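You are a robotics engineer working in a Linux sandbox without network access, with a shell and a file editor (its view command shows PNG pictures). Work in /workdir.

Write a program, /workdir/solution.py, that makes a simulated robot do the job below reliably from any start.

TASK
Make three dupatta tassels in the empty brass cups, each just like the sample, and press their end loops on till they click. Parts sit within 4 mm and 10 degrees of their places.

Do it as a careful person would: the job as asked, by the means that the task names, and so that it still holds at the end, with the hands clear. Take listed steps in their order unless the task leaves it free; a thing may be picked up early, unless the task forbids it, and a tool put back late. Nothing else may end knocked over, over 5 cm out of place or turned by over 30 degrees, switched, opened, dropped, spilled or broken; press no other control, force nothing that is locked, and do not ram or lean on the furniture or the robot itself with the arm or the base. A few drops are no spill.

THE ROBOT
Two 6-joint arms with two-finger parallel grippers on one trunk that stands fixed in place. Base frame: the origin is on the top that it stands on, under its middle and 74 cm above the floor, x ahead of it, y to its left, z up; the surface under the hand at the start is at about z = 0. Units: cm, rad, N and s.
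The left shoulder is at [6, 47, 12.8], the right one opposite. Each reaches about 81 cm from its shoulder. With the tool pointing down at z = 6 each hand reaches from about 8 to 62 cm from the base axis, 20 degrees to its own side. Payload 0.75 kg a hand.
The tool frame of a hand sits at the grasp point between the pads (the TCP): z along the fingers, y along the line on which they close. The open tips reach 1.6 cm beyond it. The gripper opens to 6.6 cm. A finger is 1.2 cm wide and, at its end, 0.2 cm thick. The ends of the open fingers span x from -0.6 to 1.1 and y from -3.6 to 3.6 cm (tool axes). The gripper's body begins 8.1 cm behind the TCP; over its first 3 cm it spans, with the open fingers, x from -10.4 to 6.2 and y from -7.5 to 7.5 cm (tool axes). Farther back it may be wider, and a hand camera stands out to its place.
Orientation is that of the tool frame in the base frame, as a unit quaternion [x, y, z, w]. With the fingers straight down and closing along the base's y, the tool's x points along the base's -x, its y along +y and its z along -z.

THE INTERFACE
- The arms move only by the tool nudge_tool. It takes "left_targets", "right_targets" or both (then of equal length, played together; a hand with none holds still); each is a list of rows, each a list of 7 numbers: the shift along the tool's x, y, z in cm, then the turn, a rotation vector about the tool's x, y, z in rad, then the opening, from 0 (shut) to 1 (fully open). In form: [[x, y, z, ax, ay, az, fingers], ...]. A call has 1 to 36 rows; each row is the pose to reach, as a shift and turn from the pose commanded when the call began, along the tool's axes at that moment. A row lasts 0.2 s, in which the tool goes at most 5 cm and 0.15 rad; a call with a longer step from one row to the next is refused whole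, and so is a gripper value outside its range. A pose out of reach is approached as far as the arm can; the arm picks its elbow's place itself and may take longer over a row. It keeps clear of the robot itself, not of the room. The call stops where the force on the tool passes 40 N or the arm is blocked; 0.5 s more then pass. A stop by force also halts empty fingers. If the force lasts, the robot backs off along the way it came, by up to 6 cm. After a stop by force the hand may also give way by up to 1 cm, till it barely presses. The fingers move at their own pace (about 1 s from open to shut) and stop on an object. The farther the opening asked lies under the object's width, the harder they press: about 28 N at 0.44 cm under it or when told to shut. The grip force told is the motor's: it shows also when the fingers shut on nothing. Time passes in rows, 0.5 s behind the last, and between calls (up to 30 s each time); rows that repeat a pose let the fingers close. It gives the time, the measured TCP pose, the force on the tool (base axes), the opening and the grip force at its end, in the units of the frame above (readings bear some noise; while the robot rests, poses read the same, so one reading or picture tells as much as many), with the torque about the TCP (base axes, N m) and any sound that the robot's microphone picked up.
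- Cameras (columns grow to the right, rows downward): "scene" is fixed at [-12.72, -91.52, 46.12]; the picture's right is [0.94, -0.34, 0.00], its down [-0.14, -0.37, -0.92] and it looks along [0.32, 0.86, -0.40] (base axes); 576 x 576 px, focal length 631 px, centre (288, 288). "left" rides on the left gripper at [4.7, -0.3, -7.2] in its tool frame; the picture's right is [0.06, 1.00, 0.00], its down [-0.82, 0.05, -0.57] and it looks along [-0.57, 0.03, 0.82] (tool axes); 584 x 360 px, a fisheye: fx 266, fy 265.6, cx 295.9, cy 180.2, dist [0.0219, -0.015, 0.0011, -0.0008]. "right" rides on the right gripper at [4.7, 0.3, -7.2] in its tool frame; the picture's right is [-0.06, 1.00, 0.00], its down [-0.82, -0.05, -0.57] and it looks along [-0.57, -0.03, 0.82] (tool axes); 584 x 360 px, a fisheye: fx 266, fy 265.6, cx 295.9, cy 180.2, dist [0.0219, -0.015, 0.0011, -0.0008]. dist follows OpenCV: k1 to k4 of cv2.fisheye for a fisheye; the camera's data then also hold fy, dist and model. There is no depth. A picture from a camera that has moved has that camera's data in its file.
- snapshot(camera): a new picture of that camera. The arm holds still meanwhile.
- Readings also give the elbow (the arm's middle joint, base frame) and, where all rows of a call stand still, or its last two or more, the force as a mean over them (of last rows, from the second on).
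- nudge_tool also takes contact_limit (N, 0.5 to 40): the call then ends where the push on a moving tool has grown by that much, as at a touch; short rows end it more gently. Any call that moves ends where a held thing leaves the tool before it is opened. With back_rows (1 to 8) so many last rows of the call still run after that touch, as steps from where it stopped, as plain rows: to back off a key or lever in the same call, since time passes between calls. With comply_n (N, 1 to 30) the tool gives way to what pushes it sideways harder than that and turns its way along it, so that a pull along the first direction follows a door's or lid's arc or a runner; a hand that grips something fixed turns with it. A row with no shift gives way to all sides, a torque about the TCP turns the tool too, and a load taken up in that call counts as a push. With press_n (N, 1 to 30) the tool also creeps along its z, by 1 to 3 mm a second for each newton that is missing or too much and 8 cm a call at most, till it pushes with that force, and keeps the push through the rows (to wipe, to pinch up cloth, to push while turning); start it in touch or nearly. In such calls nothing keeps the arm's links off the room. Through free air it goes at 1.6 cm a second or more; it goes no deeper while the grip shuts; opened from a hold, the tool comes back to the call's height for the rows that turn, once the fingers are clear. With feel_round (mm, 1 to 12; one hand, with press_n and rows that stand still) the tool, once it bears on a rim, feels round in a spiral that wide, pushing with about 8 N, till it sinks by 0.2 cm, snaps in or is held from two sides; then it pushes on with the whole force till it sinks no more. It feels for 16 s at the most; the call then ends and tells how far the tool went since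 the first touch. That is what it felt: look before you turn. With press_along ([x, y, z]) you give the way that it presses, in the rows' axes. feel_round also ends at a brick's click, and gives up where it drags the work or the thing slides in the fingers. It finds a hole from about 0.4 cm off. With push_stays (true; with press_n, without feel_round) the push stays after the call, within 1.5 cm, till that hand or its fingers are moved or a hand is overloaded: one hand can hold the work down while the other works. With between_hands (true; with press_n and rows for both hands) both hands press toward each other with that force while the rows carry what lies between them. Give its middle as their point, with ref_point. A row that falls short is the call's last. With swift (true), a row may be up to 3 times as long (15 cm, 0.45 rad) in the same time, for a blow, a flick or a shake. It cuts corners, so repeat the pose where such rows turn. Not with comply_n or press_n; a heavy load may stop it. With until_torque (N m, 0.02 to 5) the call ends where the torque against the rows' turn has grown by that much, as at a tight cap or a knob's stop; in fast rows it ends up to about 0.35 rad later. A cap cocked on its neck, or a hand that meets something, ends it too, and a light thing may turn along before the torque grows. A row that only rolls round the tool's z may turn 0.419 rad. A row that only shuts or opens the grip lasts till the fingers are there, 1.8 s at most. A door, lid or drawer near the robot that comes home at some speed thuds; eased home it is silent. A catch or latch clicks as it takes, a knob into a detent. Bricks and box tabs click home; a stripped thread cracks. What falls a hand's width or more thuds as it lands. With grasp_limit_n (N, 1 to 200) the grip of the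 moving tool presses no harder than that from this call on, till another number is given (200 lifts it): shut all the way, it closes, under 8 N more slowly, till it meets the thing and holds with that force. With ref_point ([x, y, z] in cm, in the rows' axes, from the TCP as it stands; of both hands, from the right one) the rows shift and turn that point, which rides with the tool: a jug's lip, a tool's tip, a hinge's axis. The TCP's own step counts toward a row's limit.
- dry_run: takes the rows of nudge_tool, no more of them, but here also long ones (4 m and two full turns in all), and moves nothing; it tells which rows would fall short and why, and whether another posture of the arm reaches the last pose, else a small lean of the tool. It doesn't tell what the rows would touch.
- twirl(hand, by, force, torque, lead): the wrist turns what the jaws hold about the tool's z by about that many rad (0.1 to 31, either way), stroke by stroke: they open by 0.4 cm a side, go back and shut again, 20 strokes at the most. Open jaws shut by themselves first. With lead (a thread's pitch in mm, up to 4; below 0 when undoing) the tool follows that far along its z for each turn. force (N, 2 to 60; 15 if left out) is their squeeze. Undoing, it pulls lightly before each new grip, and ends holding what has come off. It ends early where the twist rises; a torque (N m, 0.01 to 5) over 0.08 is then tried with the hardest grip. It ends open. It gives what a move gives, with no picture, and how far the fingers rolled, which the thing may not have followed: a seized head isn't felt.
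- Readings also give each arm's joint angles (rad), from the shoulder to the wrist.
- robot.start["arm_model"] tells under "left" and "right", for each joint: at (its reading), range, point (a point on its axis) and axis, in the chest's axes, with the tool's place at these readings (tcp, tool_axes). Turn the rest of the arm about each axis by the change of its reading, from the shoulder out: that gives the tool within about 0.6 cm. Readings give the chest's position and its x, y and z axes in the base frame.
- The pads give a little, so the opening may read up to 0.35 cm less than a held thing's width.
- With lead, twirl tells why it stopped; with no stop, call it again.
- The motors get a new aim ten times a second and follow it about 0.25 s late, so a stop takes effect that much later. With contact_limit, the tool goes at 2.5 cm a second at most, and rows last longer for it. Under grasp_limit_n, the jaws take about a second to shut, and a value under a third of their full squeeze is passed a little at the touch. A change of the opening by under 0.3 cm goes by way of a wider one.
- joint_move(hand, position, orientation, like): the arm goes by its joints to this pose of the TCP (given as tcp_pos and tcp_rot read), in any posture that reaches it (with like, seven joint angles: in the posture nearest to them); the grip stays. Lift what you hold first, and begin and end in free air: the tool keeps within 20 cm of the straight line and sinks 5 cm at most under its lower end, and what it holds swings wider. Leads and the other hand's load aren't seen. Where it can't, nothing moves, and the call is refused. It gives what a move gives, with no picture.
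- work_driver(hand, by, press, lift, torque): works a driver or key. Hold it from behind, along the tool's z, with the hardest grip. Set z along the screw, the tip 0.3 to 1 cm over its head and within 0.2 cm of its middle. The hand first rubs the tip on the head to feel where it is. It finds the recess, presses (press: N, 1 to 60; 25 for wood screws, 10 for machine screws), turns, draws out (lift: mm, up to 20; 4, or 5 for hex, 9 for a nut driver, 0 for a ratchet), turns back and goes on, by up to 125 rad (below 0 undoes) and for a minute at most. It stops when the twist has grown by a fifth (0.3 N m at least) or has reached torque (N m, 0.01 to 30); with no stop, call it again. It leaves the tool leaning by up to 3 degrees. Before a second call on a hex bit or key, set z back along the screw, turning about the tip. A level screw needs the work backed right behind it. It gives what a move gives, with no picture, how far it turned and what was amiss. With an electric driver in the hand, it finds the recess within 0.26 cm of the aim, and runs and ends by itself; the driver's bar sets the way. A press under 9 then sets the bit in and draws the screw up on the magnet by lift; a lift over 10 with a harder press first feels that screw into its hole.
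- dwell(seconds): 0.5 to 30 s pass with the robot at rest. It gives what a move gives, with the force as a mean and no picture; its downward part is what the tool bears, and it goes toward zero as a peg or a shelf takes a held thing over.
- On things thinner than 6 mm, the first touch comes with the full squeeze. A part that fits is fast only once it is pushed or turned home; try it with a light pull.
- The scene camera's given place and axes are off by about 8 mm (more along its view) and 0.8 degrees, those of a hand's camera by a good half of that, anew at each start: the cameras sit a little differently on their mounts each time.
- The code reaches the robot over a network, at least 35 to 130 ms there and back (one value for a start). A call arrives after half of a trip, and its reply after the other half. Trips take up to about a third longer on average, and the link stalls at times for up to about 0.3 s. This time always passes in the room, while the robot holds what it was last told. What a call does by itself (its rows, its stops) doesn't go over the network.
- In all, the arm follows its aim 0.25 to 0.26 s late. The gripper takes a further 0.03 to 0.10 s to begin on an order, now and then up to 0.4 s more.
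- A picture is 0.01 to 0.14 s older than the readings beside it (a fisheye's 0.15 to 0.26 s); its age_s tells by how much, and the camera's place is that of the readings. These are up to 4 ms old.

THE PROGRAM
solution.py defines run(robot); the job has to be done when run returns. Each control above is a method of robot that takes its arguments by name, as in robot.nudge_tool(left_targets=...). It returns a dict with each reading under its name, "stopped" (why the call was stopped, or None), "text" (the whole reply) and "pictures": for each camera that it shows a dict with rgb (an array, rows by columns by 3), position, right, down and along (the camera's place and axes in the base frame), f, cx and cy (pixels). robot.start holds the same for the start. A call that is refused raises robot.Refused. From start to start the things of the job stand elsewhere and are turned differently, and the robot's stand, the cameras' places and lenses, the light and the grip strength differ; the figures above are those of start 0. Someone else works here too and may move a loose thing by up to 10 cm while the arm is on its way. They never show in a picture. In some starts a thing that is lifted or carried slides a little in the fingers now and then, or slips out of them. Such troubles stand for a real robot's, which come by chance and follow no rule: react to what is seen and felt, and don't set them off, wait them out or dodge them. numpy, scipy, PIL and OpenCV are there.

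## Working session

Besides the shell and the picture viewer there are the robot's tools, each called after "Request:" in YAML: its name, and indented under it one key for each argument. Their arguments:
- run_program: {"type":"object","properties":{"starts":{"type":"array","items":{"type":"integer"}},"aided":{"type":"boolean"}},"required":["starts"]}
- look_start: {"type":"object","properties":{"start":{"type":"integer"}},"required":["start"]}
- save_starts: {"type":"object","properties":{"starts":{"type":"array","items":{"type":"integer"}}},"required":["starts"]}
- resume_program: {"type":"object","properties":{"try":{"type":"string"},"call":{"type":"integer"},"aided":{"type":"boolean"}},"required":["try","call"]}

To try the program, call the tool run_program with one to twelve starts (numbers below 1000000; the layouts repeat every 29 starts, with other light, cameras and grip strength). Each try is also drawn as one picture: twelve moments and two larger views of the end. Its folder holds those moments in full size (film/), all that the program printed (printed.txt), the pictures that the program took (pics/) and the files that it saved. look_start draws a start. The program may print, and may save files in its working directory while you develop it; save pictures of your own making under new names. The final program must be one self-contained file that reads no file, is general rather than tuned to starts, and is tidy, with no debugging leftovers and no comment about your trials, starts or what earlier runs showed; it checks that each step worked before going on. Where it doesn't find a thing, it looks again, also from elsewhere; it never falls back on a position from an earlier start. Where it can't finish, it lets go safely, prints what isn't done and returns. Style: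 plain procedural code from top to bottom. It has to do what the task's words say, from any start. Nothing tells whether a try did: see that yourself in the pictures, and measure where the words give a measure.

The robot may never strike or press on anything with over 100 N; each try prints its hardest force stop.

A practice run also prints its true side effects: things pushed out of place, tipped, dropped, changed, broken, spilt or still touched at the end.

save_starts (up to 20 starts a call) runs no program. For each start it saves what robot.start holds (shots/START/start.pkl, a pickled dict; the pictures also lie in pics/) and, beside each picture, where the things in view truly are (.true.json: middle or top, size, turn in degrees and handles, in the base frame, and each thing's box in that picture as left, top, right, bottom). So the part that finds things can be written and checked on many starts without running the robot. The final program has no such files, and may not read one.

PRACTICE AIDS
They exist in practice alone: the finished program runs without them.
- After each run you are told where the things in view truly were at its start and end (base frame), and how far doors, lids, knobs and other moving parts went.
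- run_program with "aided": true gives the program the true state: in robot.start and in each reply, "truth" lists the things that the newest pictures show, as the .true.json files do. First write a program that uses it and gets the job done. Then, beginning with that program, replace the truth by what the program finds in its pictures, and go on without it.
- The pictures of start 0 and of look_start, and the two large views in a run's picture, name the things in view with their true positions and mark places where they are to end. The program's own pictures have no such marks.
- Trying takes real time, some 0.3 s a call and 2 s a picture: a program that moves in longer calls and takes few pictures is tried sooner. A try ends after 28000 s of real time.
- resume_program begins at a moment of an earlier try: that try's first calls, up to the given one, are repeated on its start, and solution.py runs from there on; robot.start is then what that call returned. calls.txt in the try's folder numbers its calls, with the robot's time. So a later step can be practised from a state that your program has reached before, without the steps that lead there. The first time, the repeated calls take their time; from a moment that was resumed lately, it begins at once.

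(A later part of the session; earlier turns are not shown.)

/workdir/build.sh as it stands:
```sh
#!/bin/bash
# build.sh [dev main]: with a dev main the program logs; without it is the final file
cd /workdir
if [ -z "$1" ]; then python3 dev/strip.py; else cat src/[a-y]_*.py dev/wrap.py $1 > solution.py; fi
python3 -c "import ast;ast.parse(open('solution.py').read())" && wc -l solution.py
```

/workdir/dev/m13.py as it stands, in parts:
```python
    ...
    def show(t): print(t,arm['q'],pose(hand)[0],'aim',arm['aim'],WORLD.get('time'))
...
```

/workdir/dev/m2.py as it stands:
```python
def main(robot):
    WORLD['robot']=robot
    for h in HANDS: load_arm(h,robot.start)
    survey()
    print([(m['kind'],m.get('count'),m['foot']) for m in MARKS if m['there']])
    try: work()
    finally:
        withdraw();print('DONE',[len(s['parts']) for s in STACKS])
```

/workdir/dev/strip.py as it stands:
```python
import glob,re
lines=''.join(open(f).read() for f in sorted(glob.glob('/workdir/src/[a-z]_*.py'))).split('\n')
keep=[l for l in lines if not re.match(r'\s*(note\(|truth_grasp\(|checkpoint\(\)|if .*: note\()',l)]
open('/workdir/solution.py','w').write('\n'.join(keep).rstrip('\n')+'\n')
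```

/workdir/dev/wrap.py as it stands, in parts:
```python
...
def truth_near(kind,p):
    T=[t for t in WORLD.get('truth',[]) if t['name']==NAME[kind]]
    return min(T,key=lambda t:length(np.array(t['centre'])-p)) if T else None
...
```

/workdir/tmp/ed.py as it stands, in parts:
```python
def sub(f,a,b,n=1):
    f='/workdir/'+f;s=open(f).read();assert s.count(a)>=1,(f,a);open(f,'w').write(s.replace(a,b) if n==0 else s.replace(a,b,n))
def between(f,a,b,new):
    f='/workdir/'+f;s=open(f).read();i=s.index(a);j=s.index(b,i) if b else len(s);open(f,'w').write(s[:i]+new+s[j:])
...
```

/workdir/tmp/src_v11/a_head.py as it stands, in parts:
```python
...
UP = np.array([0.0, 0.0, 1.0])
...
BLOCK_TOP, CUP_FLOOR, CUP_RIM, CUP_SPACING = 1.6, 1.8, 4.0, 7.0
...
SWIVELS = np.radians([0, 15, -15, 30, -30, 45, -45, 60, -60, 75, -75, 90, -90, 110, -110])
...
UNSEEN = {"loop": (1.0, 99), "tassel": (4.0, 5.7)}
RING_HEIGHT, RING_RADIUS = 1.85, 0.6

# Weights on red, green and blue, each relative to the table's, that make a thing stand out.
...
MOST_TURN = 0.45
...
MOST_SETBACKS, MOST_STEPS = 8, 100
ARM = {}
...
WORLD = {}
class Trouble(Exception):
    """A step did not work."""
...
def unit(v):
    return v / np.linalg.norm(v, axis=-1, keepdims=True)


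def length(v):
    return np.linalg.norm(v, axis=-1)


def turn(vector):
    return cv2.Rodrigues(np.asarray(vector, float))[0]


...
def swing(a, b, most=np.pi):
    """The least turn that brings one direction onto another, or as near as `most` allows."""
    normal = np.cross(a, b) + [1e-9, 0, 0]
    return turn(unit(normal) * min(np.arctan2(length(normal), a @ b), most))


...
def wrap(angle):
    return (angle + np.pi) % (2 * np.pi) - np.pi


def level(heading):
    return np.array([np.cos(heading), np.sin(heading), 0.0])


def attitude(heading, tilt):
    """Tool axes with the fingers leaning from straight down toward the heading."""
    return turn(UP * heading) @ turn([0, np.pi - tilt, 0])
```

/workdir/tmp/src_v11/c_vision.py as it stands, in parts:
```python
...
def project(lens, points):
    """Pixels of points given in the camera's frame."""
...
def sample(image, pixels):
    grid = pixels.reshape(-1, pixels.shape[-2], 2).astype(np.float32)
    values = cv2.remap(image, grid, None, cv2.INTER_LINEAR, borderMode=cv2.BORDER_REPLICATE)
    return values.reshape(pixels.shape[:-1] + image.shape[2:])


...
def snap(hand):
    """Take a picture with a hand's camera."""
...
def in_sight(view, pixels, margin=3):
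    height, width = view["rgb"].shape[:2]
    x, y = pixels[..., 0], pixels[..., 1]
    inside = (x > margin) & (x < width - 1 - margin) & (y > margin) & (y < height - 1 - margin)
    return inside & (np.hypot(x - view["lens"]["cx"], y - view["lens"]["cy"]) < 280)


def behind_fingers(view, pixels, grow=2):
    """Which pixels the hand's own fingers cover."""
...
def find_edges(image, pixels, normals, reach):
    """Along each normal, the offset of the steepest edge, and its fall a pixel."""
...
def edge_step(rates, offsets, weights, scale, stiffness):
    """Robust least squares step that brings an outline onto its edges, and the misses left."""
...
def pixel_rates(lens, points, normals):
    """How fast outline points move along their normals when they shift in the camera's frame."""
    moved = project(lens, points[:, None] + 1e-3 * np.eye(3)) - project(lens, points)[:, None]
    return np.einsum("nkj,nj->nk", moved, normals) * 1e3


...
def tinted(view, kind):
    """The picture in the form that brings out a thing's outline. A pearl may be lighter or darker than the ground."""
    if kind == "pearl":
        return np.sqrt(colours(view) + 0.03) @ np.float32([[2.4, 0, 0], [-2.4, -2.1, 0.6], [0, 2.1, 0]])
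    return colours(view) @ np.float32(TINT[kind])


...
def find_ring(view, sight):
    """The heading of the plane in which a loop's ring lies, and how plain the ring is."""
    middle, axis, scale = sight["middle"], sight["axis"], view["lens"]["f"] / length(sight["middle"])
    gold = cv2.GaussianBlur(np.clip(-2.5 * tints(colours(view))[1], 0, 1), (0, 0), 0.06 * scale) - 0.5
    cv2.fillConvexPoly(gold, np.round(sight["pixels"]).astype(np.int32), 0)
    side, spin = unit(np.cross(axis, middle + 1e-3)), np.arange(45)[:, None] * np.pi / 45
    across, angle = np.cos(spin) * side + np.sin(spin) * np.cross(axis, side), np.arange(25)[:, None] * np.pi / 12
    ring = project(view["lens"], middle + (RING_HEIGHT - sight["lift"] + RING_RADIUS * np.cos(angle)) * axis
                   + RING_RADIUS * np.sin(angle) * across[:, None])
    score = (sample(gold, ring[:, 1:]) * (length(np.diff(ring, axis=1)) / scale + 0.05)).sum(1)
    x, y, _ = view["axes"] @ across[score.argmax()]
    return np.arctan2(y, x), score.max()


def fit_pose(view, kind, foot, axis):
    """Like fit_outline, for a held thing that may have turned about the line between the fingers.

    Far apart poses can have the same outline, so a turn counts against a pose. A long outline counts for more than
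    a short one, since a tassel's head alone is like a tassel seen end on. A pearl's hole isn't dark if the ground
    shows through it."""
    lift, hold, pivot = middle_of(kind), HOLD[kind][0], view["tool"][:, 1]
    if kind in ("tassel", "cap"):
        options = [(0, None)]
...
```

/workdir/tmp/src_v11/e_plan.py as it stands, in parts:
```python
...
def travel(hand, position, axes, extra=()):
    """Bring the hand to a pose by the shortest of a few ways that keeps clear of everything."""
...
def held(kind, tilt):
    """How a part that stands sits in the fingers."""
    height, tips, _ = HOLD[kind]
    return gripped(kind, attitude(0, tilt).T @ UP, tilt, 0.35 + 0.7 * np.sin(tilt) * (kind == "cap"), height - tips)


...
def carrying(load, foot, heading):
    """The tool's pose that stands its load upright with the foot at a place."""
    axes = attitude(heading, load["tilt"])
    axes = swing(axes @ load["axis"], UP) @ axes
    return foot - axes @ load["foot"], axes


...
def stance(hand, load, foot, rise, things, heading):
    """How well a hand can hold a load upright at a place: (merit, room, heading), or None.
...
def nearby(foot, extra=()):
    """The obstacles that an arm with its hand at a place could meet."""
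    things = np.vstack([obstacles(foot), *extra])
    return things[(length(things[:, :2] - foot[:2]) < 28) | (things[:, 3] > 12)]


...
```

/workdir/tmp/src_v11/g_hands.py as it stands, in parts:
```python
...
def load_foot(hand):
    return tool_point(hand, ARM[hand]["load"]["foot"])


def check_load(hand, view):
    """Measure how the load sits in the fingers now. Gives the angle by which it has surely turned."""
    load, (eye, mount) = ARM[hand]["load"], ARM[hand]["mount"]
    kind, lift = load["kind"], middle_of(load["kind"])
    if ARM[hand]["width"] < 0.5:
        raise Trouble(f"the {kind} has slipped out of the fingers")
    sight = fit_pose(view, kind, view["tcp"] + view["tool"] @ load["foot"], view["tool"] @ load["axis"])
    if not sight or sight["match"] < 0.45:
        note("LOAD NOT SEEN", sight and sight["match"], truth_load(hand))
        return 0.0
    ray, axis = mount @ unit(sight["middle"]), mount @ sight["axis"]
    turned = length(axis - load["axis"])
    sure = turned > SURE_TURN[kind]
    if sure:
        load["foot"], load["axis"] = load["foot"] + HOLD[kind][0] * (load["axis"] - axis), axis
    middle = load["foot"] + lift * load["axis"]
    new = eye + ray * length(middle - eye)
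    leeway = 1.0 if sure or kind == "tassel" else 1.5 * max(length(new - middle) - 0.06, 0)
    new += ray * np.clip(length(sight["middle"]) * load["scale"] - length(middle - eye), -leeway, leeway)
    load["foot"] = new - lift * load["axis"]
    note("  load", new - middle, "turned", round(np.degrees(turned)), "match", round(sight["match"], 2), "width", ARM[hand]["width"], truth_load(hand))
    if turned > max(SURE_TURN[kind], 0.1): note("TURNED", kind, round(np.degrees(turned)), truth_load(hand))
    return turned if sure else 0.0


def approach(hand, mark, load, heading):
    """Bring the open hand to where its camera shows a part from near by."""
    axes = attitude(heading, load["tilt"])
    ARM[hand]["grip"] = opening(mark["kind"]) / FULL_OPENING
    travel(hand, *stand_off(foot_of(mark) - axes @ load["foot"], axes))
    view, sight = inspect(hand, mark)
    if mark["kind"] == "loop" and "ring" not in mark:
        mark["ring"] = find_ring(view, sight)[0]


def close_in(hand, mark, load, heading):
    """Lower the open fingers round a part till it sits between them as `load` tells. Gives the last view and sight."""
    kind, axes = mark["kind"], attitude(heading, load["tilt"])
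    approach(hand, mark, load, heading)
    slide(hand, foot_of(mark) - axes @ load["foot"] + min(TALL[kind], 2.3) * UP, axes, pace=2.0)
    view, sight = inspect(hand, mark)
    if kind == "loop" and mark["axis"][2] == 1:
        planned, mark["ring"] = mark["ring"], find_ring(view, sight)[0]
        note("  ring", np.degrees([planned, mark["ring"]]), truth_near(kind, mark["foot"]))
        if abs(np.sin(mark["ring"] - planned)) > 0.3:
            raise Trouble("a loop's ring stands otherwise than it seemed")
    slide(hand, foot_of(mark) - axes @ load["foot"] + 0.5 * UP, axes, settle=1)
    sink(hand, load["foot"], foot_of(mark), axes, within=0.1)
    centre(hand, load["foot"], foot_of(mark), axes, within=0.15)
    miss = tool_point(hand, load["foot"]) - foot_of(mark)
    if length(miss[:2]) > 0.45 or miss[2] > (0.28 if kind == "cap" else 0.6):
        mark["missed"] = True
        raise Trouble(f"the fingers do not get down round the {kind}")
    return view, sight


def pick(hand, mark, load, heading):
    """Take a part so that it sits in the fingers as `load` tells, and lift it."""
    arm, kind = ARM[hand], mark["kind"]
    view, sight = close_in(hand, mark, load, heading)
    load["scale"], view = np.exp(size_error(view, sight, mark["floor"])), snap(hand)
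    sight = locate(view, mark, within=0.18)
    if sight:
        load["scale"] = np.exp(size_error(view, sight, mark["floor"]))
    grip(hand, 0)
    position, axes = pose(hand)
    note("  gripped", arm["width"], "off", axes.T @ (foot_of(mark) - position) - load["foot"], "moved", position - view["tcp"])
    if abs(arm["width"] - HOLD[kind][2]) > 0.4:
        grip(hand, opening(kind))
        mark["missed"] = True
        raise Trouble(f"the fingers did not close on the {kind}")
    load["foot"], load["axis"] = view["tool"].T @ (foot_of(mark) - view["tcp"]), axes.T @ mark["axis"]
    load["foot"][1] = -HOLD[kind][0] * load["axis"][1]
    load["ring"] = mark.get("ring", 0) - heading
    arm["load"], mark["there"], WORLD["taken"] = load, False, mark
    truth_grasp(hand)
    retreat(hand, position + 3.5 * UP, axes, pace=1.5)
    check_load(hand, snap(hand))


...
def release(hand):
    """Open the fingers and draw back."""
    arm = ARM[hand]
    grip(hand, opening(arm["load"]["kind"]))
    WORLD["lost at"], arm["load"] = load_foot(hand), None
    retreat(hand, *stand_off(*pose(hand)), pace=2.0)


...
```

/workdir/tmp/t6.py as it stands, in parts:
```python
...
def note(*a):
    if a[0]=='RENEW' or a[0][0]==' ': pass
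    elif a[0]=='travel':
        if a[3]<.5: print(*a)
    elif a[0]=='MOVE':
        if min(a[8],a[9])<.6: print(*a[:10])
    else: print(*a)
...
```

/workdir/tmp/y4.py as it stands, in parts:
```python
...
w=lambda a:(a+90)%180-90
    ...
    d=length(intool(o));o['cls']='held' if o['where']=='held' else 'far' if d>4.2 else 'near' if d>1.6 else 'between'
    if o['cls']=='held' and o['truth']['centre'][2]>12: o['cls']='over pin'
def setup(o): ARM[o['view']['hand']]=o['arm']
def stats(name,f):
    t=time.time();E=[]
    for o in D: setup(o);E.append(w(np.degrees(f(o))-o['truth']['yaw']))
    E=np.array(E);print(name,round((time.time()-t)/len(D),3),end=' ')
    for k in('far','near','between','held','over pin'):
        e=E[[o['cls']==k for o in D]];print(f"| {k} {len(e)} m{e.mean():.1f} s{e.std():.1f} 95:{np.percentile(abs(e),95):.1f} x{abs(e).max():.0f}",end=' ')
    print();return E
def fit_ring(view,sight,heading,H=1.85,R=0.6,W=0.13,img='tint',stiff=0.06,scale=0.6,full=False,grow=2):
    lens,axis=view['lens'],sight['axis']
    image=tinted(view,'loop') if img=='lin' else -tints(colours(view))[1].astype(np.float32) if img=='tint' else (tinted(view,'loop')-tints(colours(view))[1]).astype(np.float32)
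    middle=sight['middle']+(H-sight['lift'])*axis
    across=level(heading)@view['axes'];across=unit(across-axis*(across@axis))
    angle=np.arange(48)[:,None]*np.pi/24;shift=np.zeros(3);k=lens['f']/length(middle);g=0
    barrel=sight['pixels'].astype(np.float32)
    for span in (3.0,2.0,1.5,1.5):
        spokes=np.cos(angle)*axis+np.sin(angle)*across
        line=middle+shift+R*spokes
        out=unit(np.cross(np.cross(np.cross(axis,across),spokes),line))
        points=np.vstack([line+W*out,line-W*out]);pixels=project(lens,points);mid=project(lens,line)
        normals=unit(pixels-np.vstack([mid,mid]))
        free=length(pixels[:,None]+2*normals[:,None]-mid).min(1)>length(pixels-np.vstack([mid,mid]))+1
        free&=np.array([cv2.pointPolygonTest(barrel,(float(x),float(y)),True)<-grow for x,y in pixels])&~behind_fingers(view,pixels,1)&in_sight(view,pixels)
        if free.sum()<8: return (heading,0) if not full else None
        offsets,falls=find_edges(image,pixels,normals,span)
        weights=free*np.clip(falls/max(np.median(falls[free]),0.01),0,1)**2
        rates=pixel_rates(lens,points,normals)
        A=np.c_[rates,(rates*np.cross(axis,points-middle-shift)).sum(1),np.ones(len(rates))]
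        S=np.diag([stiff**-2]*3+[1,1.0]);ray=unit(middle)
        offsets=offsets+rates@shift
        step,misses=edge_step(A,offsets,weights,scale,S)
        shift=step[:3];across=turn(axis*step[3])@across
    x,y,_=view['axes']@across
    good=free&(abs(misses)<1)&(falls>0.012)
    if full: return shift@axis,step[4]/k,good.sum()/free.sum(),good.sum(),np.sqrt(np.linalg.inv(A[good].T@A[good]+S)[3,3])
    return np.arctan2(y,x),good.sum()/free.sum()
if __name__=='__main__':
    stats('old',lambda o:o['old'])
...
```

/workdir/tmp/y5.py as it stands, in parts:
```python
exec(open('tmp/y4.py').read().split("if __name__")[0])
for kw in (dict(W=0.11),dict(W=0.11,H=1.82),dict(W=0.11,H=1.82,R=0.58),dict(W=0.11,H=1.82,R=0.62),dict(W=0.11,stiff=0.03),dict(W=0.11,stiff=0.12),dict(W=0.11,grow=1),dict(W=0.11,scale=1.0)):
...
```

View /workdir/tmp/rings.png

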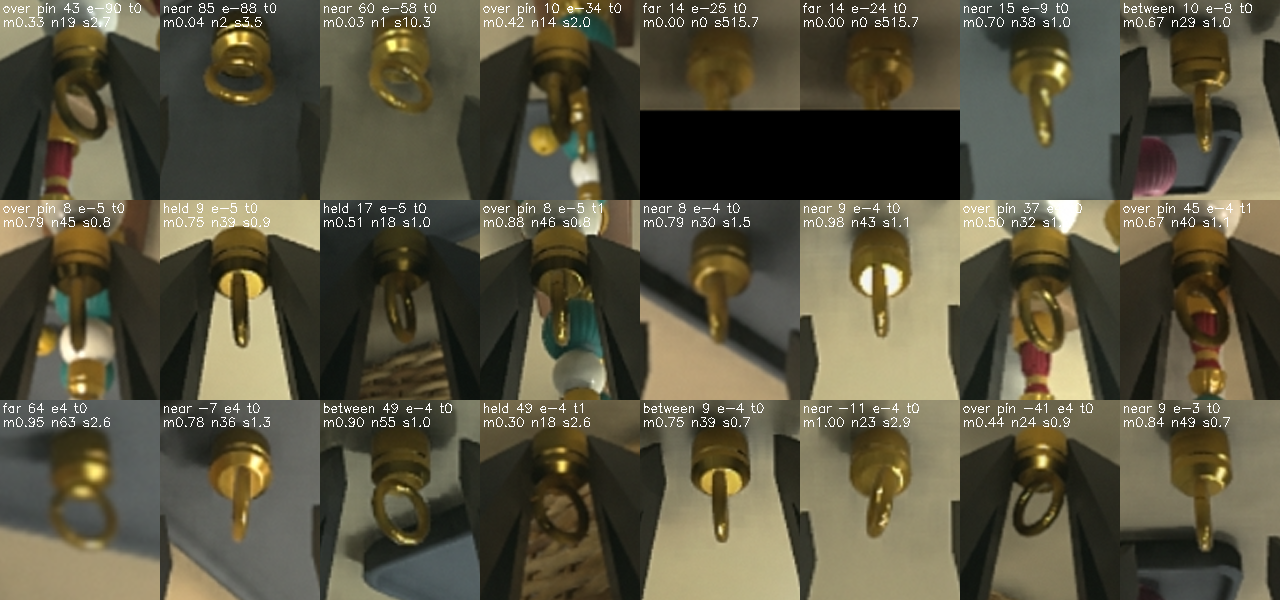

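```bash
cd /workdir; grep -n -A9 "^def carrying\|^def held" src/*.py; grep -n "check_load\|carry(\|\"ring\"\|heading_for" src/i_mend.py; sed -n 1,75p src/i_mend.py; cat > tmp/y6.py <<'E'
exec(open('tmp/y4.py').read().split("def fit_ring")[0])
RING_WIRE=0.11
def fit_ring(view, sight, heading, SW=1.0, ST=70, H=1.84):
    lens, image, axis = view["lens"], tinted(view, "loop"), sight["axis"]
    middle, across = sight["middle"] + (H - sight["lift"]) * axis, level(heading) @ view["axes"]
    across, shift, angle = unit(across - axis * (across @ axis)), np.zeros(3), np.arange(48)[:, None] * np.pi / 24
    barrel = cv2.fillConvexPoly(np.ones(image.shape, np.uint8), np.round(sight["pixels"]).astype(np.int32), 0)
    gap = cv2.distanceTransform(barrel, cv2.DIST_L2, 3)
    for span in (3.0, 2.0, 1.5, 1.5):
        wire = np.tile(middle + shift + RING_RADIUS * (np.cos(angle) * axis + np.sin(angle) * across), (2, 1))
        along = np.cos(angle) * across - np.sin(angle) * axis
        points = wire + RING_WIRE * unit(np.cross(np.vstack([along, -along]), wire))
        pixels, core = project(lens, points), project(lens, wire)
        normals = unit(pixels - core)
        shown = length((pixels + 2 * normals)[:, None] - core).min(1) > length(pixels - core) + 1
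        shown &= (sample(gap, pixels) > 2) & in_sight(view, pixels) & ~behind_fingers(view, pixels, 1)
        if shown.sum() < 12:
            return heading, 0.0
        offsets, falls = find_edges(image, pixels, normals, span)
        weights = shown * np.clip(falls / max(np.median(falls[shown]), 0.01), 0, 1) ** 2
        rates = pixel_rates(lens, points, normals)
        spin = (rates * np.cross(axis, points - middle - shift)).sum(1)
        step, misses = edge_step(np.c_[rates, spin, np.ones(len(spin))], offsets + rates @ shift, weights, 0.6,
                                 np.diag([ST, ST, ST, 1, SW]))
        shift, across = step[:3], turn(axis * step[3]) @ across
    x, y, _ = view["axes"] @ across
    return np.arctan2(y, x), np.mean(((abs(misses) < 1) & (falls > 0.012))[shown])
def multi(o,offs,**k): return max((fit_ring(o['view'],o['sight'],o['old']+d,**k) for d in offs),key=lambda f:f[1])
def st2(name,f):
    M=[]
    def g(o): r=f(o);M.append(r[1]);return r[0]
    import io,contextlib
    with contextlib.redirect_stdout(io.StringIO()): E=stats(name,g)
    M=np.array(M);print(name,end=' ')
    for k in('near','between','held','over pin'):
        c=np.array([o['cls']==k for o in D]);e=E[c&(M>0.55)];print(f"| {k} {len(e)}/{c.sum()} m{e.mean():.1f} s{e.std():.1f} 95:{np.percentile(abs(e),95):.1f} x{abs(e).max():.0f}",end=' ')
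    print()
if __name__=='__main__':
    for sw in(1,10,50,300): st2(f'sw{sw}',lambda o:multi(o,[0],SW=sw))
    for sw in(1,30): st2(f'multi sw{sw}',lambda o:multi(o,[0,0.1,-0.1],SW=sw))
    for off in(0.15,-0.15,0.3): st2(f'from truth{off}',lambda o:fit_ring(o['view'],o['sight'],np.radians(o['truth']['yaw'])+off,SW=30))
E
python3 tmp/y6.py
```

```text
src/e_plan.py:91:def held(kind, tilt):
src/e_plan.py-92-    """How a part that stands sits in the fingers."""
src/e_plan.py-93-    height, tips, _ = HOLD[kind]
src/e_plan.py-94-    return gripped(kind, attitude(0, tilt).T @ UP, tilt, 0.35 + 0.7 * np.sin(tilt) * (kind == "cap"), height - tips)
src/e_plan.py-95-
src/e_plan.py-96-
src/e_plan.py:97:def held_lying(mark, heading, tilt):
src/e_plan.py-98-    """How a part that lies sits in the fingers, whose tips stay clear of the ground."""
src/e_plan.py-99-    kind = mark["kind"]
src/e_plan.py-100-    height = resting(kind, mark["axis"]) + (HOLD[kind][0] - middle_of(kind)) * mark["axis"][2]
src/e_plan.py-101-    return gripped(kind, attitude(heading, tilt).T @ mark["axis"], tilt, 0.4, min(height - 0.22, 0.9))
src/e_plan.py-102-
src/e_plan.py-103-
src/e_plan.py:104:def carrying(load, foot, heading):
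src/e_plan.py-105-    """The tool's pose that stands its load upright with the foot at a place."""
src/e_plan.py-106-    axes = attitude(heading, load["tilt"])
src/e_plan.py-107-    axes = swing(axes @ load["axis"], UP) @ axes
src/e_plan.py-108-    return foot - axes @ load["foot"], axes
src/e_plan.py-109-
src/e_plan.py-110-
src/e_plan.py-111-def stand_off(position, axes):
src/e_plan.py-112-    """A pose drawn back from a grasp, from which the camera shows the part."""
src/e_plan.py-113-    return position + 4 * UP - 5 * axes[:, 2], axes
209:    check_load(hand, snap(hand))
# ---------------------------------------------------------------- putting things right

def lacking(kind):
    """How many parts of a kind are neither on the stacks nor known to lie about."""
    return sum(len(stack["parts"]) <= LAYERS.index(kind) for stack in STACKS) - len(loose(kind))


def viewpoints(mark):
    """Hands and their poses that show a part from near by, each from another side."""
    things = obstacles()
    for hand in sorted(HANDS, key=lambda hand: abs(bearing(hand, mark["foot"])[1] - 38)):
        for swivel in (0, 1.0, -1.0, 1.9, -1.9):
            for tilt in (0.4, 0.15, 0.65):
                heading = bearing(hand, mark["foot"])[0] + swivel
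                spot = stand_off(*carrying(held(mark["kind"], tilt), mark["foot"], heading))
                q = solve(hand, *spot)
                if q is None or q[2] < 0.55:
                    continue
                if min(clearance([spot], FULL_OPENING, things)[0], forearm_clearance(hand, [q], things)[0]) > 1.2:
                    yield hand, spot
                    break


def near_views(mark, most):
    """Pictures of a part from one side after another."""
    for _, (hand, spot) in zip(range(most), viewpoints(mark)):
        use(hand)
        travel(hand, *spot)
        yield snap(hand)


def lie_of_bead(mark):
    """The middle and axis of a bead, or None. If its hole never shows, it is where it would show least."""
    kind, lines, sights = mark["kind"], [], []
    for view in near_views(mark, 7):
        sight = sight_of(view, mark)
        if not sight and not sights and lines:
            break
        lines.append(unit(mark["foot"] - view["eye"]))
        if sight:
            axis, score = find_hole(view, sight, directions(-unit(sight["middle"]), 1.3, 0.03))
            note("  hole", round(score, 2), view["axes"] @ axis)
            sights.append((score if sight["match"] > 0.7 else 0, view["axes"] @ axis, view, sight))
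            if sights[-1][0] > 0.3:
                break
    if not sights:
        return None
    score, axis, view, sight = max(sights, key=lambda item: max(item[0], 0.3) + 0.01 * item[3]["match"])
    if score <= 0.3:
        axes = directions(UP, 1.6, 0.1)
        axis = axes[abs(axes @ np.transpose(lines)).max(1).argmin()]
    axis = UP if abs(axis[2]) > 0.95 else axis
    height = mark["floor"] + resting(kind, axis)
    return on_plane(view, project(view["lens"], sight["middle"]), height), axis


def lie_of_other(mark, floor):
    """The middle and axis of a tassel or a brass part, or None."""
    kind, views = mark["kind"], list(near_views(mark, 3))
    if not views:
        return None
    middle = fit_rest(views, kind, mark["foot"], floor, 1.5)[1]
    score, middle, axis = fit_rest(views, kind, middle, floor, 0.5)
    note("  rest", round(score, 2), len(views))
    return (middle, axis) if score > {"tassel": 0.33, "cap": 0.65, "loop": 0.65}[kind] else None


def examine(kind, middle, axis, floor):
    """Look closely at what may be a part, and put it on the map if it is one."""
    mark = new_mark(kind, middle - middle_of(kind) * UP, floor)
    mark["axis"] = axis
    try:
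        lie = lie_of_other(mark, floor) if kind in RESTS else lie_of_bead(mark)
    finally:
        mark["there"] = False
sw1 | near 181/183 m-0.4 s1.4 95:2.7 x9 | between 138/138 m-0.5 s1.3 95:2.1 x10 | held 176/179 m-0.2 s1.0 95:2.1 x4 | over pin 272/282 m-0.1 s1.0 95:1.9 x5 
sw10 | near 181/183 m-0.3 s1.2 95:2.6 x4 | between 138/138 m-0.5 s1.2 95:2.0 x9 | held 176/179 m-0.2 s1.0 95:1.9 x5 | over pin 271/282 m-0.1 s0.9 95:1.8 x4 
sw50 | near 181/183 m-0.3 s1.1 95:2.4 x4 | between 138/138 m-0.5 s1.1 95:2.1 x9 | held 175/179 m-0.3 s1.0 95:1.8 x6 | over pin 271/282 m-0.1 s0.9 95:1.8 x4 
sw300 | near 181/183 m-0.3 s1.1 95:2.4 x4 | between 138/138 m-0.5 s1.2 95:2.1 x9 | held 174/179 m-0.3 s1.0 95:1.7 x6 | over pin 271/282 m-0.1 s0.9 95:1.8 x4 
multi sw1 | near 181/183 m-0.3 s1.2 95:2.6 x4 | between 138/138 m-0.5 s1.2 95:1.9 x10 | held 176/179 m-0.2 s0.9 95:1.9 x3 | over pin 273/282 m-0.0 s1.1 95:1.8 x10 
multi sw30 | near 181/183 m-0.3 s1.1 95:2.4 x3 | between 138/138 m-0.5 s1.2 95:2.0 x9 | held 176/179 m-0.2 s0.8 95:1.8 x4 | over pin 273/282 m-0.0 s1.1 95:1.8 x11 
from truth0.15 | near 181/183 m-0.2 s1.1 95:2.4 x4 | between 138/138 m-0.3 s1.2 95:2.0 x10 | held 174/179 m-0.2 s0.9 95:1.8 x5 | over pin 268/282 m-0.0 s1.0 95:1.8 x5 
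from truth-0.15 | near 181/183 m-0.4 s1.3 95:2.5 x8 | between 138/138 m-0.6 s1.7 95:2.5 x12 | held 176/179 m-0.3 s1.1 95:1.9 x6 | over pin 269/282 m-0.2 s1.3 95:1.9 x15 
from truth0.3 | near 175/183 m0.0 s2.6 95:2.6 x23 | between 127/138 m0.1 s3.0 95:2.1 x25 | held 146/179 m-0.0 s1.1 95:1.9 x7 | over pin 209/282 m0.5 s2.4 95:3.5 x15 
```

```bash
cd /workdir; cp -r src tmp/src_v11b; cat > tmp/e50.py <<'E'
import sys; sys.path.insert(0,'/workdir/tmp')
from ed import *
sub(H,"RING_HEIGHT, RING_RADIUS = 1.85, 0.6\n","RING_HEIGHT, RING_RADIUS, RING_WIRE = 1.85, 0.6, 0.11\n")
sub(V,"def fit_pose(view, kind, foot, axis):",'''def fit_ring(view, sight, guess):
    """The level line across a loop's ring, by the edges of its wire; or the guess, if they do not show."""
    lens, image, axis = view["lens"], tinted(view, "loop"), sight["axis"]
    middle, across = sight["middle"] + (RING_HEIGHT - sight["lift"]) * axis, guess @ view["axes"]
    across, shift, angle = unit(across - axis * (across @ axis)), np.zeros(3), np.arange(48)[:, None] * np.pi / 24
    barrel = cv2.fillConvexPoly(np.ones(image.shape, np.uint8), np.round(sight["pixels"]).astype(np.int32), 0)
    gap = cv2.distanceTransform(barrel, cv2.DIST_L2, 3)
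    for span in (3.0, 3.0, 2.0, 1.5, 1.5):
        wire = np.tile(middle + shift + RING_RADIUS * (np.cos(angle) * axis + np.sin(angle) * across), (2, 1))
        along = np.cos(angle) * across - np.sin(angle) * axis
        points = wire + RING_WIRE * unit(np.cross(np.vstack([along, -along]), wire))
        pixels, core = project(lens, points), project(lens, wire)
        normals = unit(pixels - core)
        shown = length((pixels + 2 * normals)[:, None] - core).min(1) > length(pixels - core) + 1
        shown &= (sample(gap, pixels) > 2) & in_sight(view, pixels) & ~behind_fingers(view, pixels, 1)
        if shown.sum() < 12:
            return guess
        offsets, falls = find_edges(image, pixels, normals, span)
        weights = shown * np.clip(falls / max(np.median(falls[shown]), 0.01), 0, 1) ** 2
        rates = pixel_rates(lens, points, normals)
        spin = (rates * np.cross(axis, points - middle - shift)).sum(1)
        step, misses = edge_step(np.c_[rates, spin, np.ones(len(spin))], offsets + rates @ shift, weights, 0.6,
                                 np.diag([70, 70, 70, 1, 30]))
        shift, across = step[:3], turn(axis * step[3]) @ across
    return view["axes"] @ across if np.mean(((abs(misses) < 1) & (falls > 0.012))[shown]) > 0.55 else guess


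def ring_of(view, sight):
    """The heading of a standing loop's ring."""
    return heading_of(fit_ring(view, sight, level(find_ring(view, sight)[0])))


def fit_pose(view, kind, foot, axis):''')
sub(V,"""    x, y, _ = view["axes"] @ across[score.argmax()]
    return np.arctan2(y, x), score.max()
""","""    return heading_of(view["axes"] @ across[score.argmax()]), score.max()
""")
sub(H,"def attitude(heading, tilt):",'''def heading_of(direction):
    return np.arctan2(direction[1], direction[0])


def attitude(heading, tilt):''')
sub(G,"""        mark["ring"] = find_ring(view, sight)[0]
""","""        mark["ring"] = ring_of(view, sight)
""")
sub(G,"""planned, mark["ring"] = mark["ring"], find_ring(view, sight)[0]""","""planned, mark["ring"] = mark["ring"], ring_of(view, sight)""")
sub(G,"""    load["ring"] = mark.get("ring", 0) - heading
""","""    if kind == "loop" and mark["axis"][2] == 1:
        load["ring"] = axes.T @ level(mark["ring"])
""")
sub(G,"""    load["foot"] = new - lift * load["axis"]
""","""    load["foot"] = new - lift * load["axis"]
    if "ring" in load:
        ring = view["tool"].T @ fit_ring(view, sight, view["tool"] @ load["ring"])
        load["ring"] = swing(axis, load["axis"]) @ swing(np.cross(ring, np.cross(axis, ring)), axis) @ ring
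""")
E
sed -i '$d' tmp/e50.py; sed -i '$d' tmp/e50.py; cat >> tmp/e50.py <<'E'
        load["ring"] = unit(ring - load["axis"] * (ring @ load["axis"]))
        note("  held ring", np.degrees(heading_of(view["tool"] @ load["ring"])), truth_near(kind, load_foot(hand)))
""")
between(G,"def heading_for(","def release(",'''def ring_miss(load, foot, heading):
    """The turn that lays a loop's ring along the row of cups, as the sample's lies. Off the pins any way will do."""
    if "ring" not in load or foot[2] < CUP_RIM:
        return None
    return wrap(2 * (WORLD["row"] - heading_of(carrying(load, foot, heading)[1] @ load["ring"]))) / 2


def heading_for(hand, foot, rise, heading):
    """The heading to set the load on with: about the planned one, unless the load has turned too far for that."""
    load, things = ARM[hand]["load"], nearby(foot)
    turned, miss = length(load["axis"] - held(load["kind"], load["tilt"])["axis"]), ring_miss(load, foot, heading)
    swivels = SWIVELS[:9] if miss is None else miss + np.radians([0, 4, -4])
    if turned < 0.1 and abs(swivels[0]) < 0.12:
        return heading + swivels[0]
    options = list(filter(None, (stance(hand, load, foot, rise, things, heading + swivel) for swivel in swivels)))
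    _, room, best = max(options, key=lambda option: option[0] - 0.5 * abs(option[2] - heading - swivels[0]),
                        default=(-9, -9, 0))
    note("  refit", round(room, 1), np.degrees(best - heading))
    if room < -0.3 or turned > MOST_TURN:
        raise Trouble(f"the {load['kind']} has turned too far in the fingers")
    return best


def carry(hand, foot, rise, heading):
    """Carry the load till it hangs upright above a place. Gives its heading and a picture from there."""
    for _ in range(3):
        heading = heading_for(hand, foot, rise, heading)
        travel(hand, *carrying(ARM[hand]["load"], foot + rise * UP, heading))
        view = snap(hand)
        if check_load(hand, view) < 0.1 and abs(ring_miss(ARM[hand]["load"], foot, heading) or 0) < 0.05:
            break
    return heading, view


''')
between(J,"""    heading = give[hand, tilt][2]
    if kind == "loop":""",None,'''    if WORLD["setbacks"][kind] > MOST_SETBACKS / 2 and ARM[hand]["load"].pop("ring", None) is not None:
        print("A loop is set on as it comes; its ring may not be in line with the sample's.")
    (seat_tassel if kind == "tassel" else thread)(hand, stack, give[hand, tilt][2])


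''')
E
python3 - <<'E'
s=open('/workdir/tmp/e50.py').read()
s=s.replace("swivels = SWIVELS[:9] if miss is None else miss + np.radians([0, 4, -4])","swivels = SWIVELS[:9] if miss is None else [miss]").replace("""    options = list(filter(None, (stance(hand, load, foot, rise, things, heading + swivel) for swivel in swivels)))
    _, room, best = max(options, key=lambda option: option[0] - 0.5 * abs(option[2] - heading - swivels[0]),
                        default=(-9, -9, 0))
""","""    options = filter(None, (stance(hand, load, foot, rise, things, heading + swivel) for swivel in swivels))
    _, room, best = max(options, key=lambda option: option[0] - 0.5 * abs(option[2] - heading), default=(-9, -9, 0))
""")
open('/workdir/tmp/e50.py','w').write(s)
E
python3 tmp/e50.py && diff -r tmp/src_v11b src | grep -v "^> .*\(wire\|pixels\|shown\)" | tail -95; sed -n 150,266p src/i_mend.py
```

```text
diff -r tmp/src_v11b/a_head.py src/a_head.py
98c98
< RING_HEIGHT, RING_RADIUS = 1.85, 0.6
---
> RING_HEIGHT, RING_RADIUS, RING_WIRE = 1.85, 0.6, 0.11
169a170,173
> 
> 
> def heading_of(direction):
>     return np.arctan2(direction[1], direction[0])
diff -r tmp/src_v11b/c_vision.py src/c_vision.py
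388,389c388,420
<     x, y, _ = view["axes"] @ across[score.argmax()]
<     return np.arctan2(y, x), score.max()
---
>     return heading_of(view["axes"] @ across[score.argmax()]), score.max()
> 
> 
> def fit_ring(view, sight, guess):
>     lens, image, axis = view["lens"], tinted(view, "loop"), sight["axis"]
>     middle, across = sight["middle"] + (RING_HEIGHT - sight["lift"]) * axis, guess @ view["axes"]
>     across, shift, angle = unit(across - axis * (across @ axis)), np.zeros(3), np.arange(48)[:, None] * np.pi / 24
>     gap = cv2.distanceTransform(barrel, cv2.DIST_L2, 3)
>     for span in (3.0, 3.0, 2.0, 1.5, 1.5):
>         along = np.cos(angle) * across - np.sin(angle) * axis
>             return guess
>         rates = pixel_rates(lens, points, normals)
>         spin = (rates * np.cross(axis, points - middle - shift)).sum(1)
>         step, misses = edge_step(np.c_[rates, spin, np.ones(len(spin))], offsets + rates @ shift, weights, 0.6,
>                                  np.diag([70, 70, 70, 1, 30]))
>         shift, across = step[:3], turn(axis * step[3]) @ across
> 
> 
> def ring_of(view, sight):
>     """The heading of a standing loop's ring."""
>     return heading_of(fit_ring(view, sight, level(find_ring(view, sight)[0])))
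diff -r tmp/src_v11b/g_hands.py src/g_hands.py
62a63,66
>     if "ring" in load:
>         ring = view["tool"].T @ fit_ring(view, sight, view["tool"] @ load["ring"])
>         load["ring"] = unit(ring - load["axis"] * (ring @ load["axis"]))
>         note("  held ring", np.degrees(heading_of(view["tool"] @ load["ring"])), truth_near(kind, load_foot(hand)))
75c79
<         mark["ring"] = find_ring(view, sight)[0]
---
>         mark["ring"] = ring_of(view, sight)
85c89
<         planned, mark["ring"] = mark["ring"], find_ring(view, sight)[0]
---
>         planned, mark["ring"] = mark["ring"], ring_of(view, sight)
116c120,121
<     load["ring"] = mark.get("ring", 0) - heading
---
>     if kind == "loop" and mark["axis"][2] == 1:
>         load["ring"] = axes.T @ level(mark["ring"])
122a128,134
> def ring_miss(load, foot, heading):
>     """The turn that lays a loop's ring along the row of cups, as the sample's lies. Off the pins any way will do."""
>     if "ring" not in load or foot[2] < CUP_RIM:
>         return None
>     return wrap(2 * (WORLD["row"] - heading_of(carrying(load, foot, heading)[1] @ load["ring"]))) / 2
> 
> 
124c136
<     """The heading to set the load on with: the planned one, unless the load has turned too far for that."""
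---
>     """The heading to set the load on with: about the planned one, unless the load has turned too far for that."""
126,129c138,142
<     turned = length(load["axis"] - held(load["kind"], load["tilt"])["axis"])
<     if turned < 0.1:
<         return heading
<     options = filter(None, (stance(hand, load, foot, rise, things, heading + swivel) for swivel in SWIVELS[:9]))
---
>     turned, miss = length(load["axis"] - held(load["kind"], load["tilt"])["axis"]), ring_miss(load, foot, heading)
>     swivels = SWIVELS[:9] if miss is None else [miss]
>     if turned < 0.1 and abs(swivels[0]) < 0.12:
>         return heading + swivels[0]
>     options = filter(None, (stance(hand, load, foot, rise, things, heading + swivel) for swivel in swivels))
143c156
<         if check_load(hand, view) < 0.1:
---
>         if check_load(hand, view) < 0.1 and abs(ring_miss(ARM[hand]["load"], foot, heading) or 0) < 0.05:
diff -r tmp/src_v11b/h_job.py src/h_job.py
154,157c154,156
<     heading = give[hand, tilt][2]
<     if kind == "loop":
<         heading += np.clip(wrap(2 * (WORLD["row"] - ARM[hand]["load"]["ring"] - heading)) / 2, -0.12, 0.12)
<     (seat_tassel if kind == "tassel" else thread)(hand, stack, heading)
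---
>     if WORLD["setbacks"][kind] > MOST_SETBACKS / 2 and ARM[hand]["load"].pop("ring", None) is not None:
>         print("A loop is set on as it comes; its ring may not be in line with the sample's.")
>     (seat_tassel if kind == "tassel" else thread)(hand, stack, give[hand, tilt][2])


def comb(kind, lookouts, tried):
    """Go from lookout to lookout and examine what may be a missing part, unless its place has been tried."""
    for hand, spot in lookouts:
        if lacking(kind) > 0 and solve(hand, *post(hand, *spot)) is not None:
            use(hand)
            travel(hand, *post(hand, *spot))
            for middle, axis, floor in candidates(snap(hand), kind):
                if lacking(kind) > 0 and all(length((middle - place)[:2]) > 1.5 for place in tried):
                    tried.append(middle)
                    examine(kind, middle, axis, floor)


def search(kind):
    """Look for missing parts: at the spot where one was lost, round there, on the stacks, then everywhere."""
    lost, taken, tried = WORLD["lost at"], WORLD.get("taken"), []
    stacks = [stack for stack in STACKS if len(stack["parts"]) == LAYERS.index(kind) and taken]
    close = [length((stack["cup"]["foot"] - lost)[:2]) < 4 for stack in stacks]
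    if any(close):
        review(stacks.pop(close.index(True)))
    if lacking(kind) > 0 and taken and taken["kind"] == kind == "tassel" and length((taken["foot"] - lost)[:2]) < 4:
        examine(kind, taken["foot"] + middle_of(kind) * UP, UP, taken["floor"])
    comb(kind, [overlook(lost + shift) for shift in [0 * UP] + [10 * level(k * np.pi / 2) for k in range(4)]], tried)
    for stack in stacks:
        if lacking(kind) > 0:
            review(stack)
    comb(kind, [(hand, spot) for hand in HANDS for spot in LOOKOUTS[hand]], tried)


def lean_left(load, tilt):
    """How far a load still leans when the hand has that tilt. A bead may stand on either end."""
    upward = (attitude(0, tilt) @ load["axis"])[2]
    return np.arccos(np.clip(upward if load["kind"] in RESTS else abs(upward), -1, 1))


def set_aside(hand):
    """Set the load down at an open place, as nearly upright as the hand can hold it, and see how it stays."""
    load, options = ARM[hand]["load"], []
    kind, lift = load["kind"], middle_of(load["kind"])
    for spot in sorted(free_spots(()), key=lambda spot: abs(bearing(hand, spot)[1] - 40)):
        things = nearby(spot)
        for tilt in sorted(STEEP_TILTS, key=lambda tilt: lean_left(load, tilt))[:3]:
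            for swivel in np.arange(-5, 7) * np.pi / 6:
                axes = attitude(bearing(hand, spot)[0] + swivel, tilt)
                top = load["axis"] * (1 if kind in RESTS else np.sign(axes[2] @ load["axis"]))
                axes = swing(axes @ top, UP, 0.1) @ axes
                middle = spot + resting(kind, axes @ top) * UP
                rating = rate_pose(hand, kind, middle - axes @ (load["foot"] + lift * load["axis"]), axes, 3.5, things)
                if rating and rating[1] > 0.3:
                    lean = np.arccos(min((axes @ top)[2], 1))
                    options.append((rating[0] - 4 * lean - 0.2 * abs(swivel), middle, axes))
        if len(options) > 25:
            break
    if not options:
        raise Trouble(f"there is no open place for the {kind}")
    _, middle, axes = max(options, key=lambda option: option[0])
    note("ASIDE", kind, middle, hand, "up", axes @ load["axis"], "fingers", axes[:, 2])
    travel(hand, middle + 3.5 * UP - axes @ (load["foot"] + lift * load["axis"]), axes)
    check_load(hand, snap(hand))
    point = load["foot"] + lift * load["axis"]
    slide(hand, middle + 0.7 * UP - axes @ point, axes)
    sink(hand, point, middle, axes)
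    note("  down", tool_point(hand, point) - middle, truth_load(hand))
    release(hand)
    examine(kind, np.r_[middle[:2], lift], UP, 0.0)


def stand_up(mark):
    """Take a part that has fallen over with the hand leaning so that it can turn the part upright."""
    kind, things, options = mark["kind"], nearby(mark["foot"]), []
    for heading in np.arctan2(mark["axis"][1], mark["axis"][0]) + np.arange(24) * np.pi / 12:
        for tilt in STEEP_TILTS:
            load, axes = held_lying(mark, heading, tilt), attitude(heading, tilt)
            lean = min(lean_left(load, end) for end in np.linspace(-0.6, 0.86, 16))
            for hand in HANDS if abs(load["axis"][1]) < 0.3 or kind not in RESTS else ():
                rating = rate_pose(hand, kind, foot_of(mark) - axes @ load["foot"], axes, 3.5, things)
                if rating and rating[1] > -0.2:
                    swivel = abs(wrap(heading - bearing(hand, mark["foot"])[0]))
                    merit = min(3 * rating[1], rating[0]) - 3.5 * max(lean, 0.15) - 2 * abs(load["axis"][1])
                    options.append((merit - 0.15 * swivel - 0.3 * abs(tilt), hand, load, heading))
    if not options:
        raise Trouble(f"a {kind} lies where no hand can get at it")
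    _, hand, load, heading = max(options, key=lambda option: option[0])
    note("STAND UP", kind, mark["foot"], mark["axis"], hand, "tilt", round(np.degrees(load["tilt"])), "heading", round(np.degrees(heading)))
    use(hand)
    pick(hand, mark, load, heading)
    if kind == "tassel":
        position, axes = pose(hand)
        retreat(hand, np.r_[position[:2], max(position[2], 9)], axes)
    set_aside(hand)


def back_off(hand):
    """Draw a hand up and out of whatever it is in."""
    arm = ARM[hand]
    if arm["load"] and arm["width"] < 0.5:
        arm["load"], WORLD["lost at"] = None, pose(hand)[0]
    if not arm["load"]:
        grip(hand, max(arm["width"], 3.2))
    position, axes = pose(hand)
    retreat(hand, position + np.clip(24 - position[2], 0, 8 if arm["load"] else 5) * UP, axes)
    renew_order(hand)


def free_hands():
    """After a step that failed: draw the hands back and set down what they hold."""
    for hand in HANDS:
        if ARM[hand]["load"] or not at_home(hand):
            shun(hand)
            back_off(hand)
        if ARM[hand]["load"]:
            set_aside(hand)
        ARM[hand]["grip"] = 1.0
    WORLD["shaken"] = False
```

```bash
cd /workdir; cat > tmp/y7.py <<'E'
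exec(open('tmp/y4.py').read().split("def fit_ring")[0])
rng=np.random.default_rng(0);R={}
for o in D:
    setup(o);v=o['view']
    if o['cls'] in('held','over pin'):
        if rng.random()<0.4: continue
        s=fit_pose(v,'loop',v['eye']+v['axes']@o['sight']['middle']-0.65*UP,UP)
        if not s or s['match']<0.45: continue
        g=level(np.radians(o['truth']['yaw']+rng.normal()*4));r=fit_ring(v,s,g)
        R.setdefault(o['cls'],[]).append(np.nan if r is g else w(np.degrees(heading_of(r))-o['truth']['yaw']))
    else: R.setdefault(o['cls'],[]).append(w(np.degrees(ring_of(v,o['sight']))-o['truth']['yaw']))
for k,e in R.items():
    e=np.array(e);n=np.isnan(e).sum();e=e[~np.isnan(e)];print(k,len(e),'refused',n,'mean %.1f'%e.mean(),np.percentile(abs(e),[50,95]).round(1),np.sort(abs(e))[-5:].round())
E
time python3 tmp/y7.py; ./build.sh dev/m2.py
```

```text
near 183 refused 0 mean -1.1 [0.6 2.5] [ 3.  4.  4. 59. 84.]
between 138 refused 0 mean -0.5 [0.6 2.1] [ 3.  3.  3.  4. 10.]
held 111 refused 4 mean 0.0 [0.7 2.2] [2. 2. 3. 4. 4.]
over pin 175 refused 8 mean -0.0 [0.6 2.5] [3. 3. 4. 4. 5.]
far 15 refused 0 mean -3.1 [ 1.3 24.6] [ 2.  3.  4. 24. 25.]
2440 solution.py
real	2m19.525s
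user	2m7.496s
sys	0m11.741s
```

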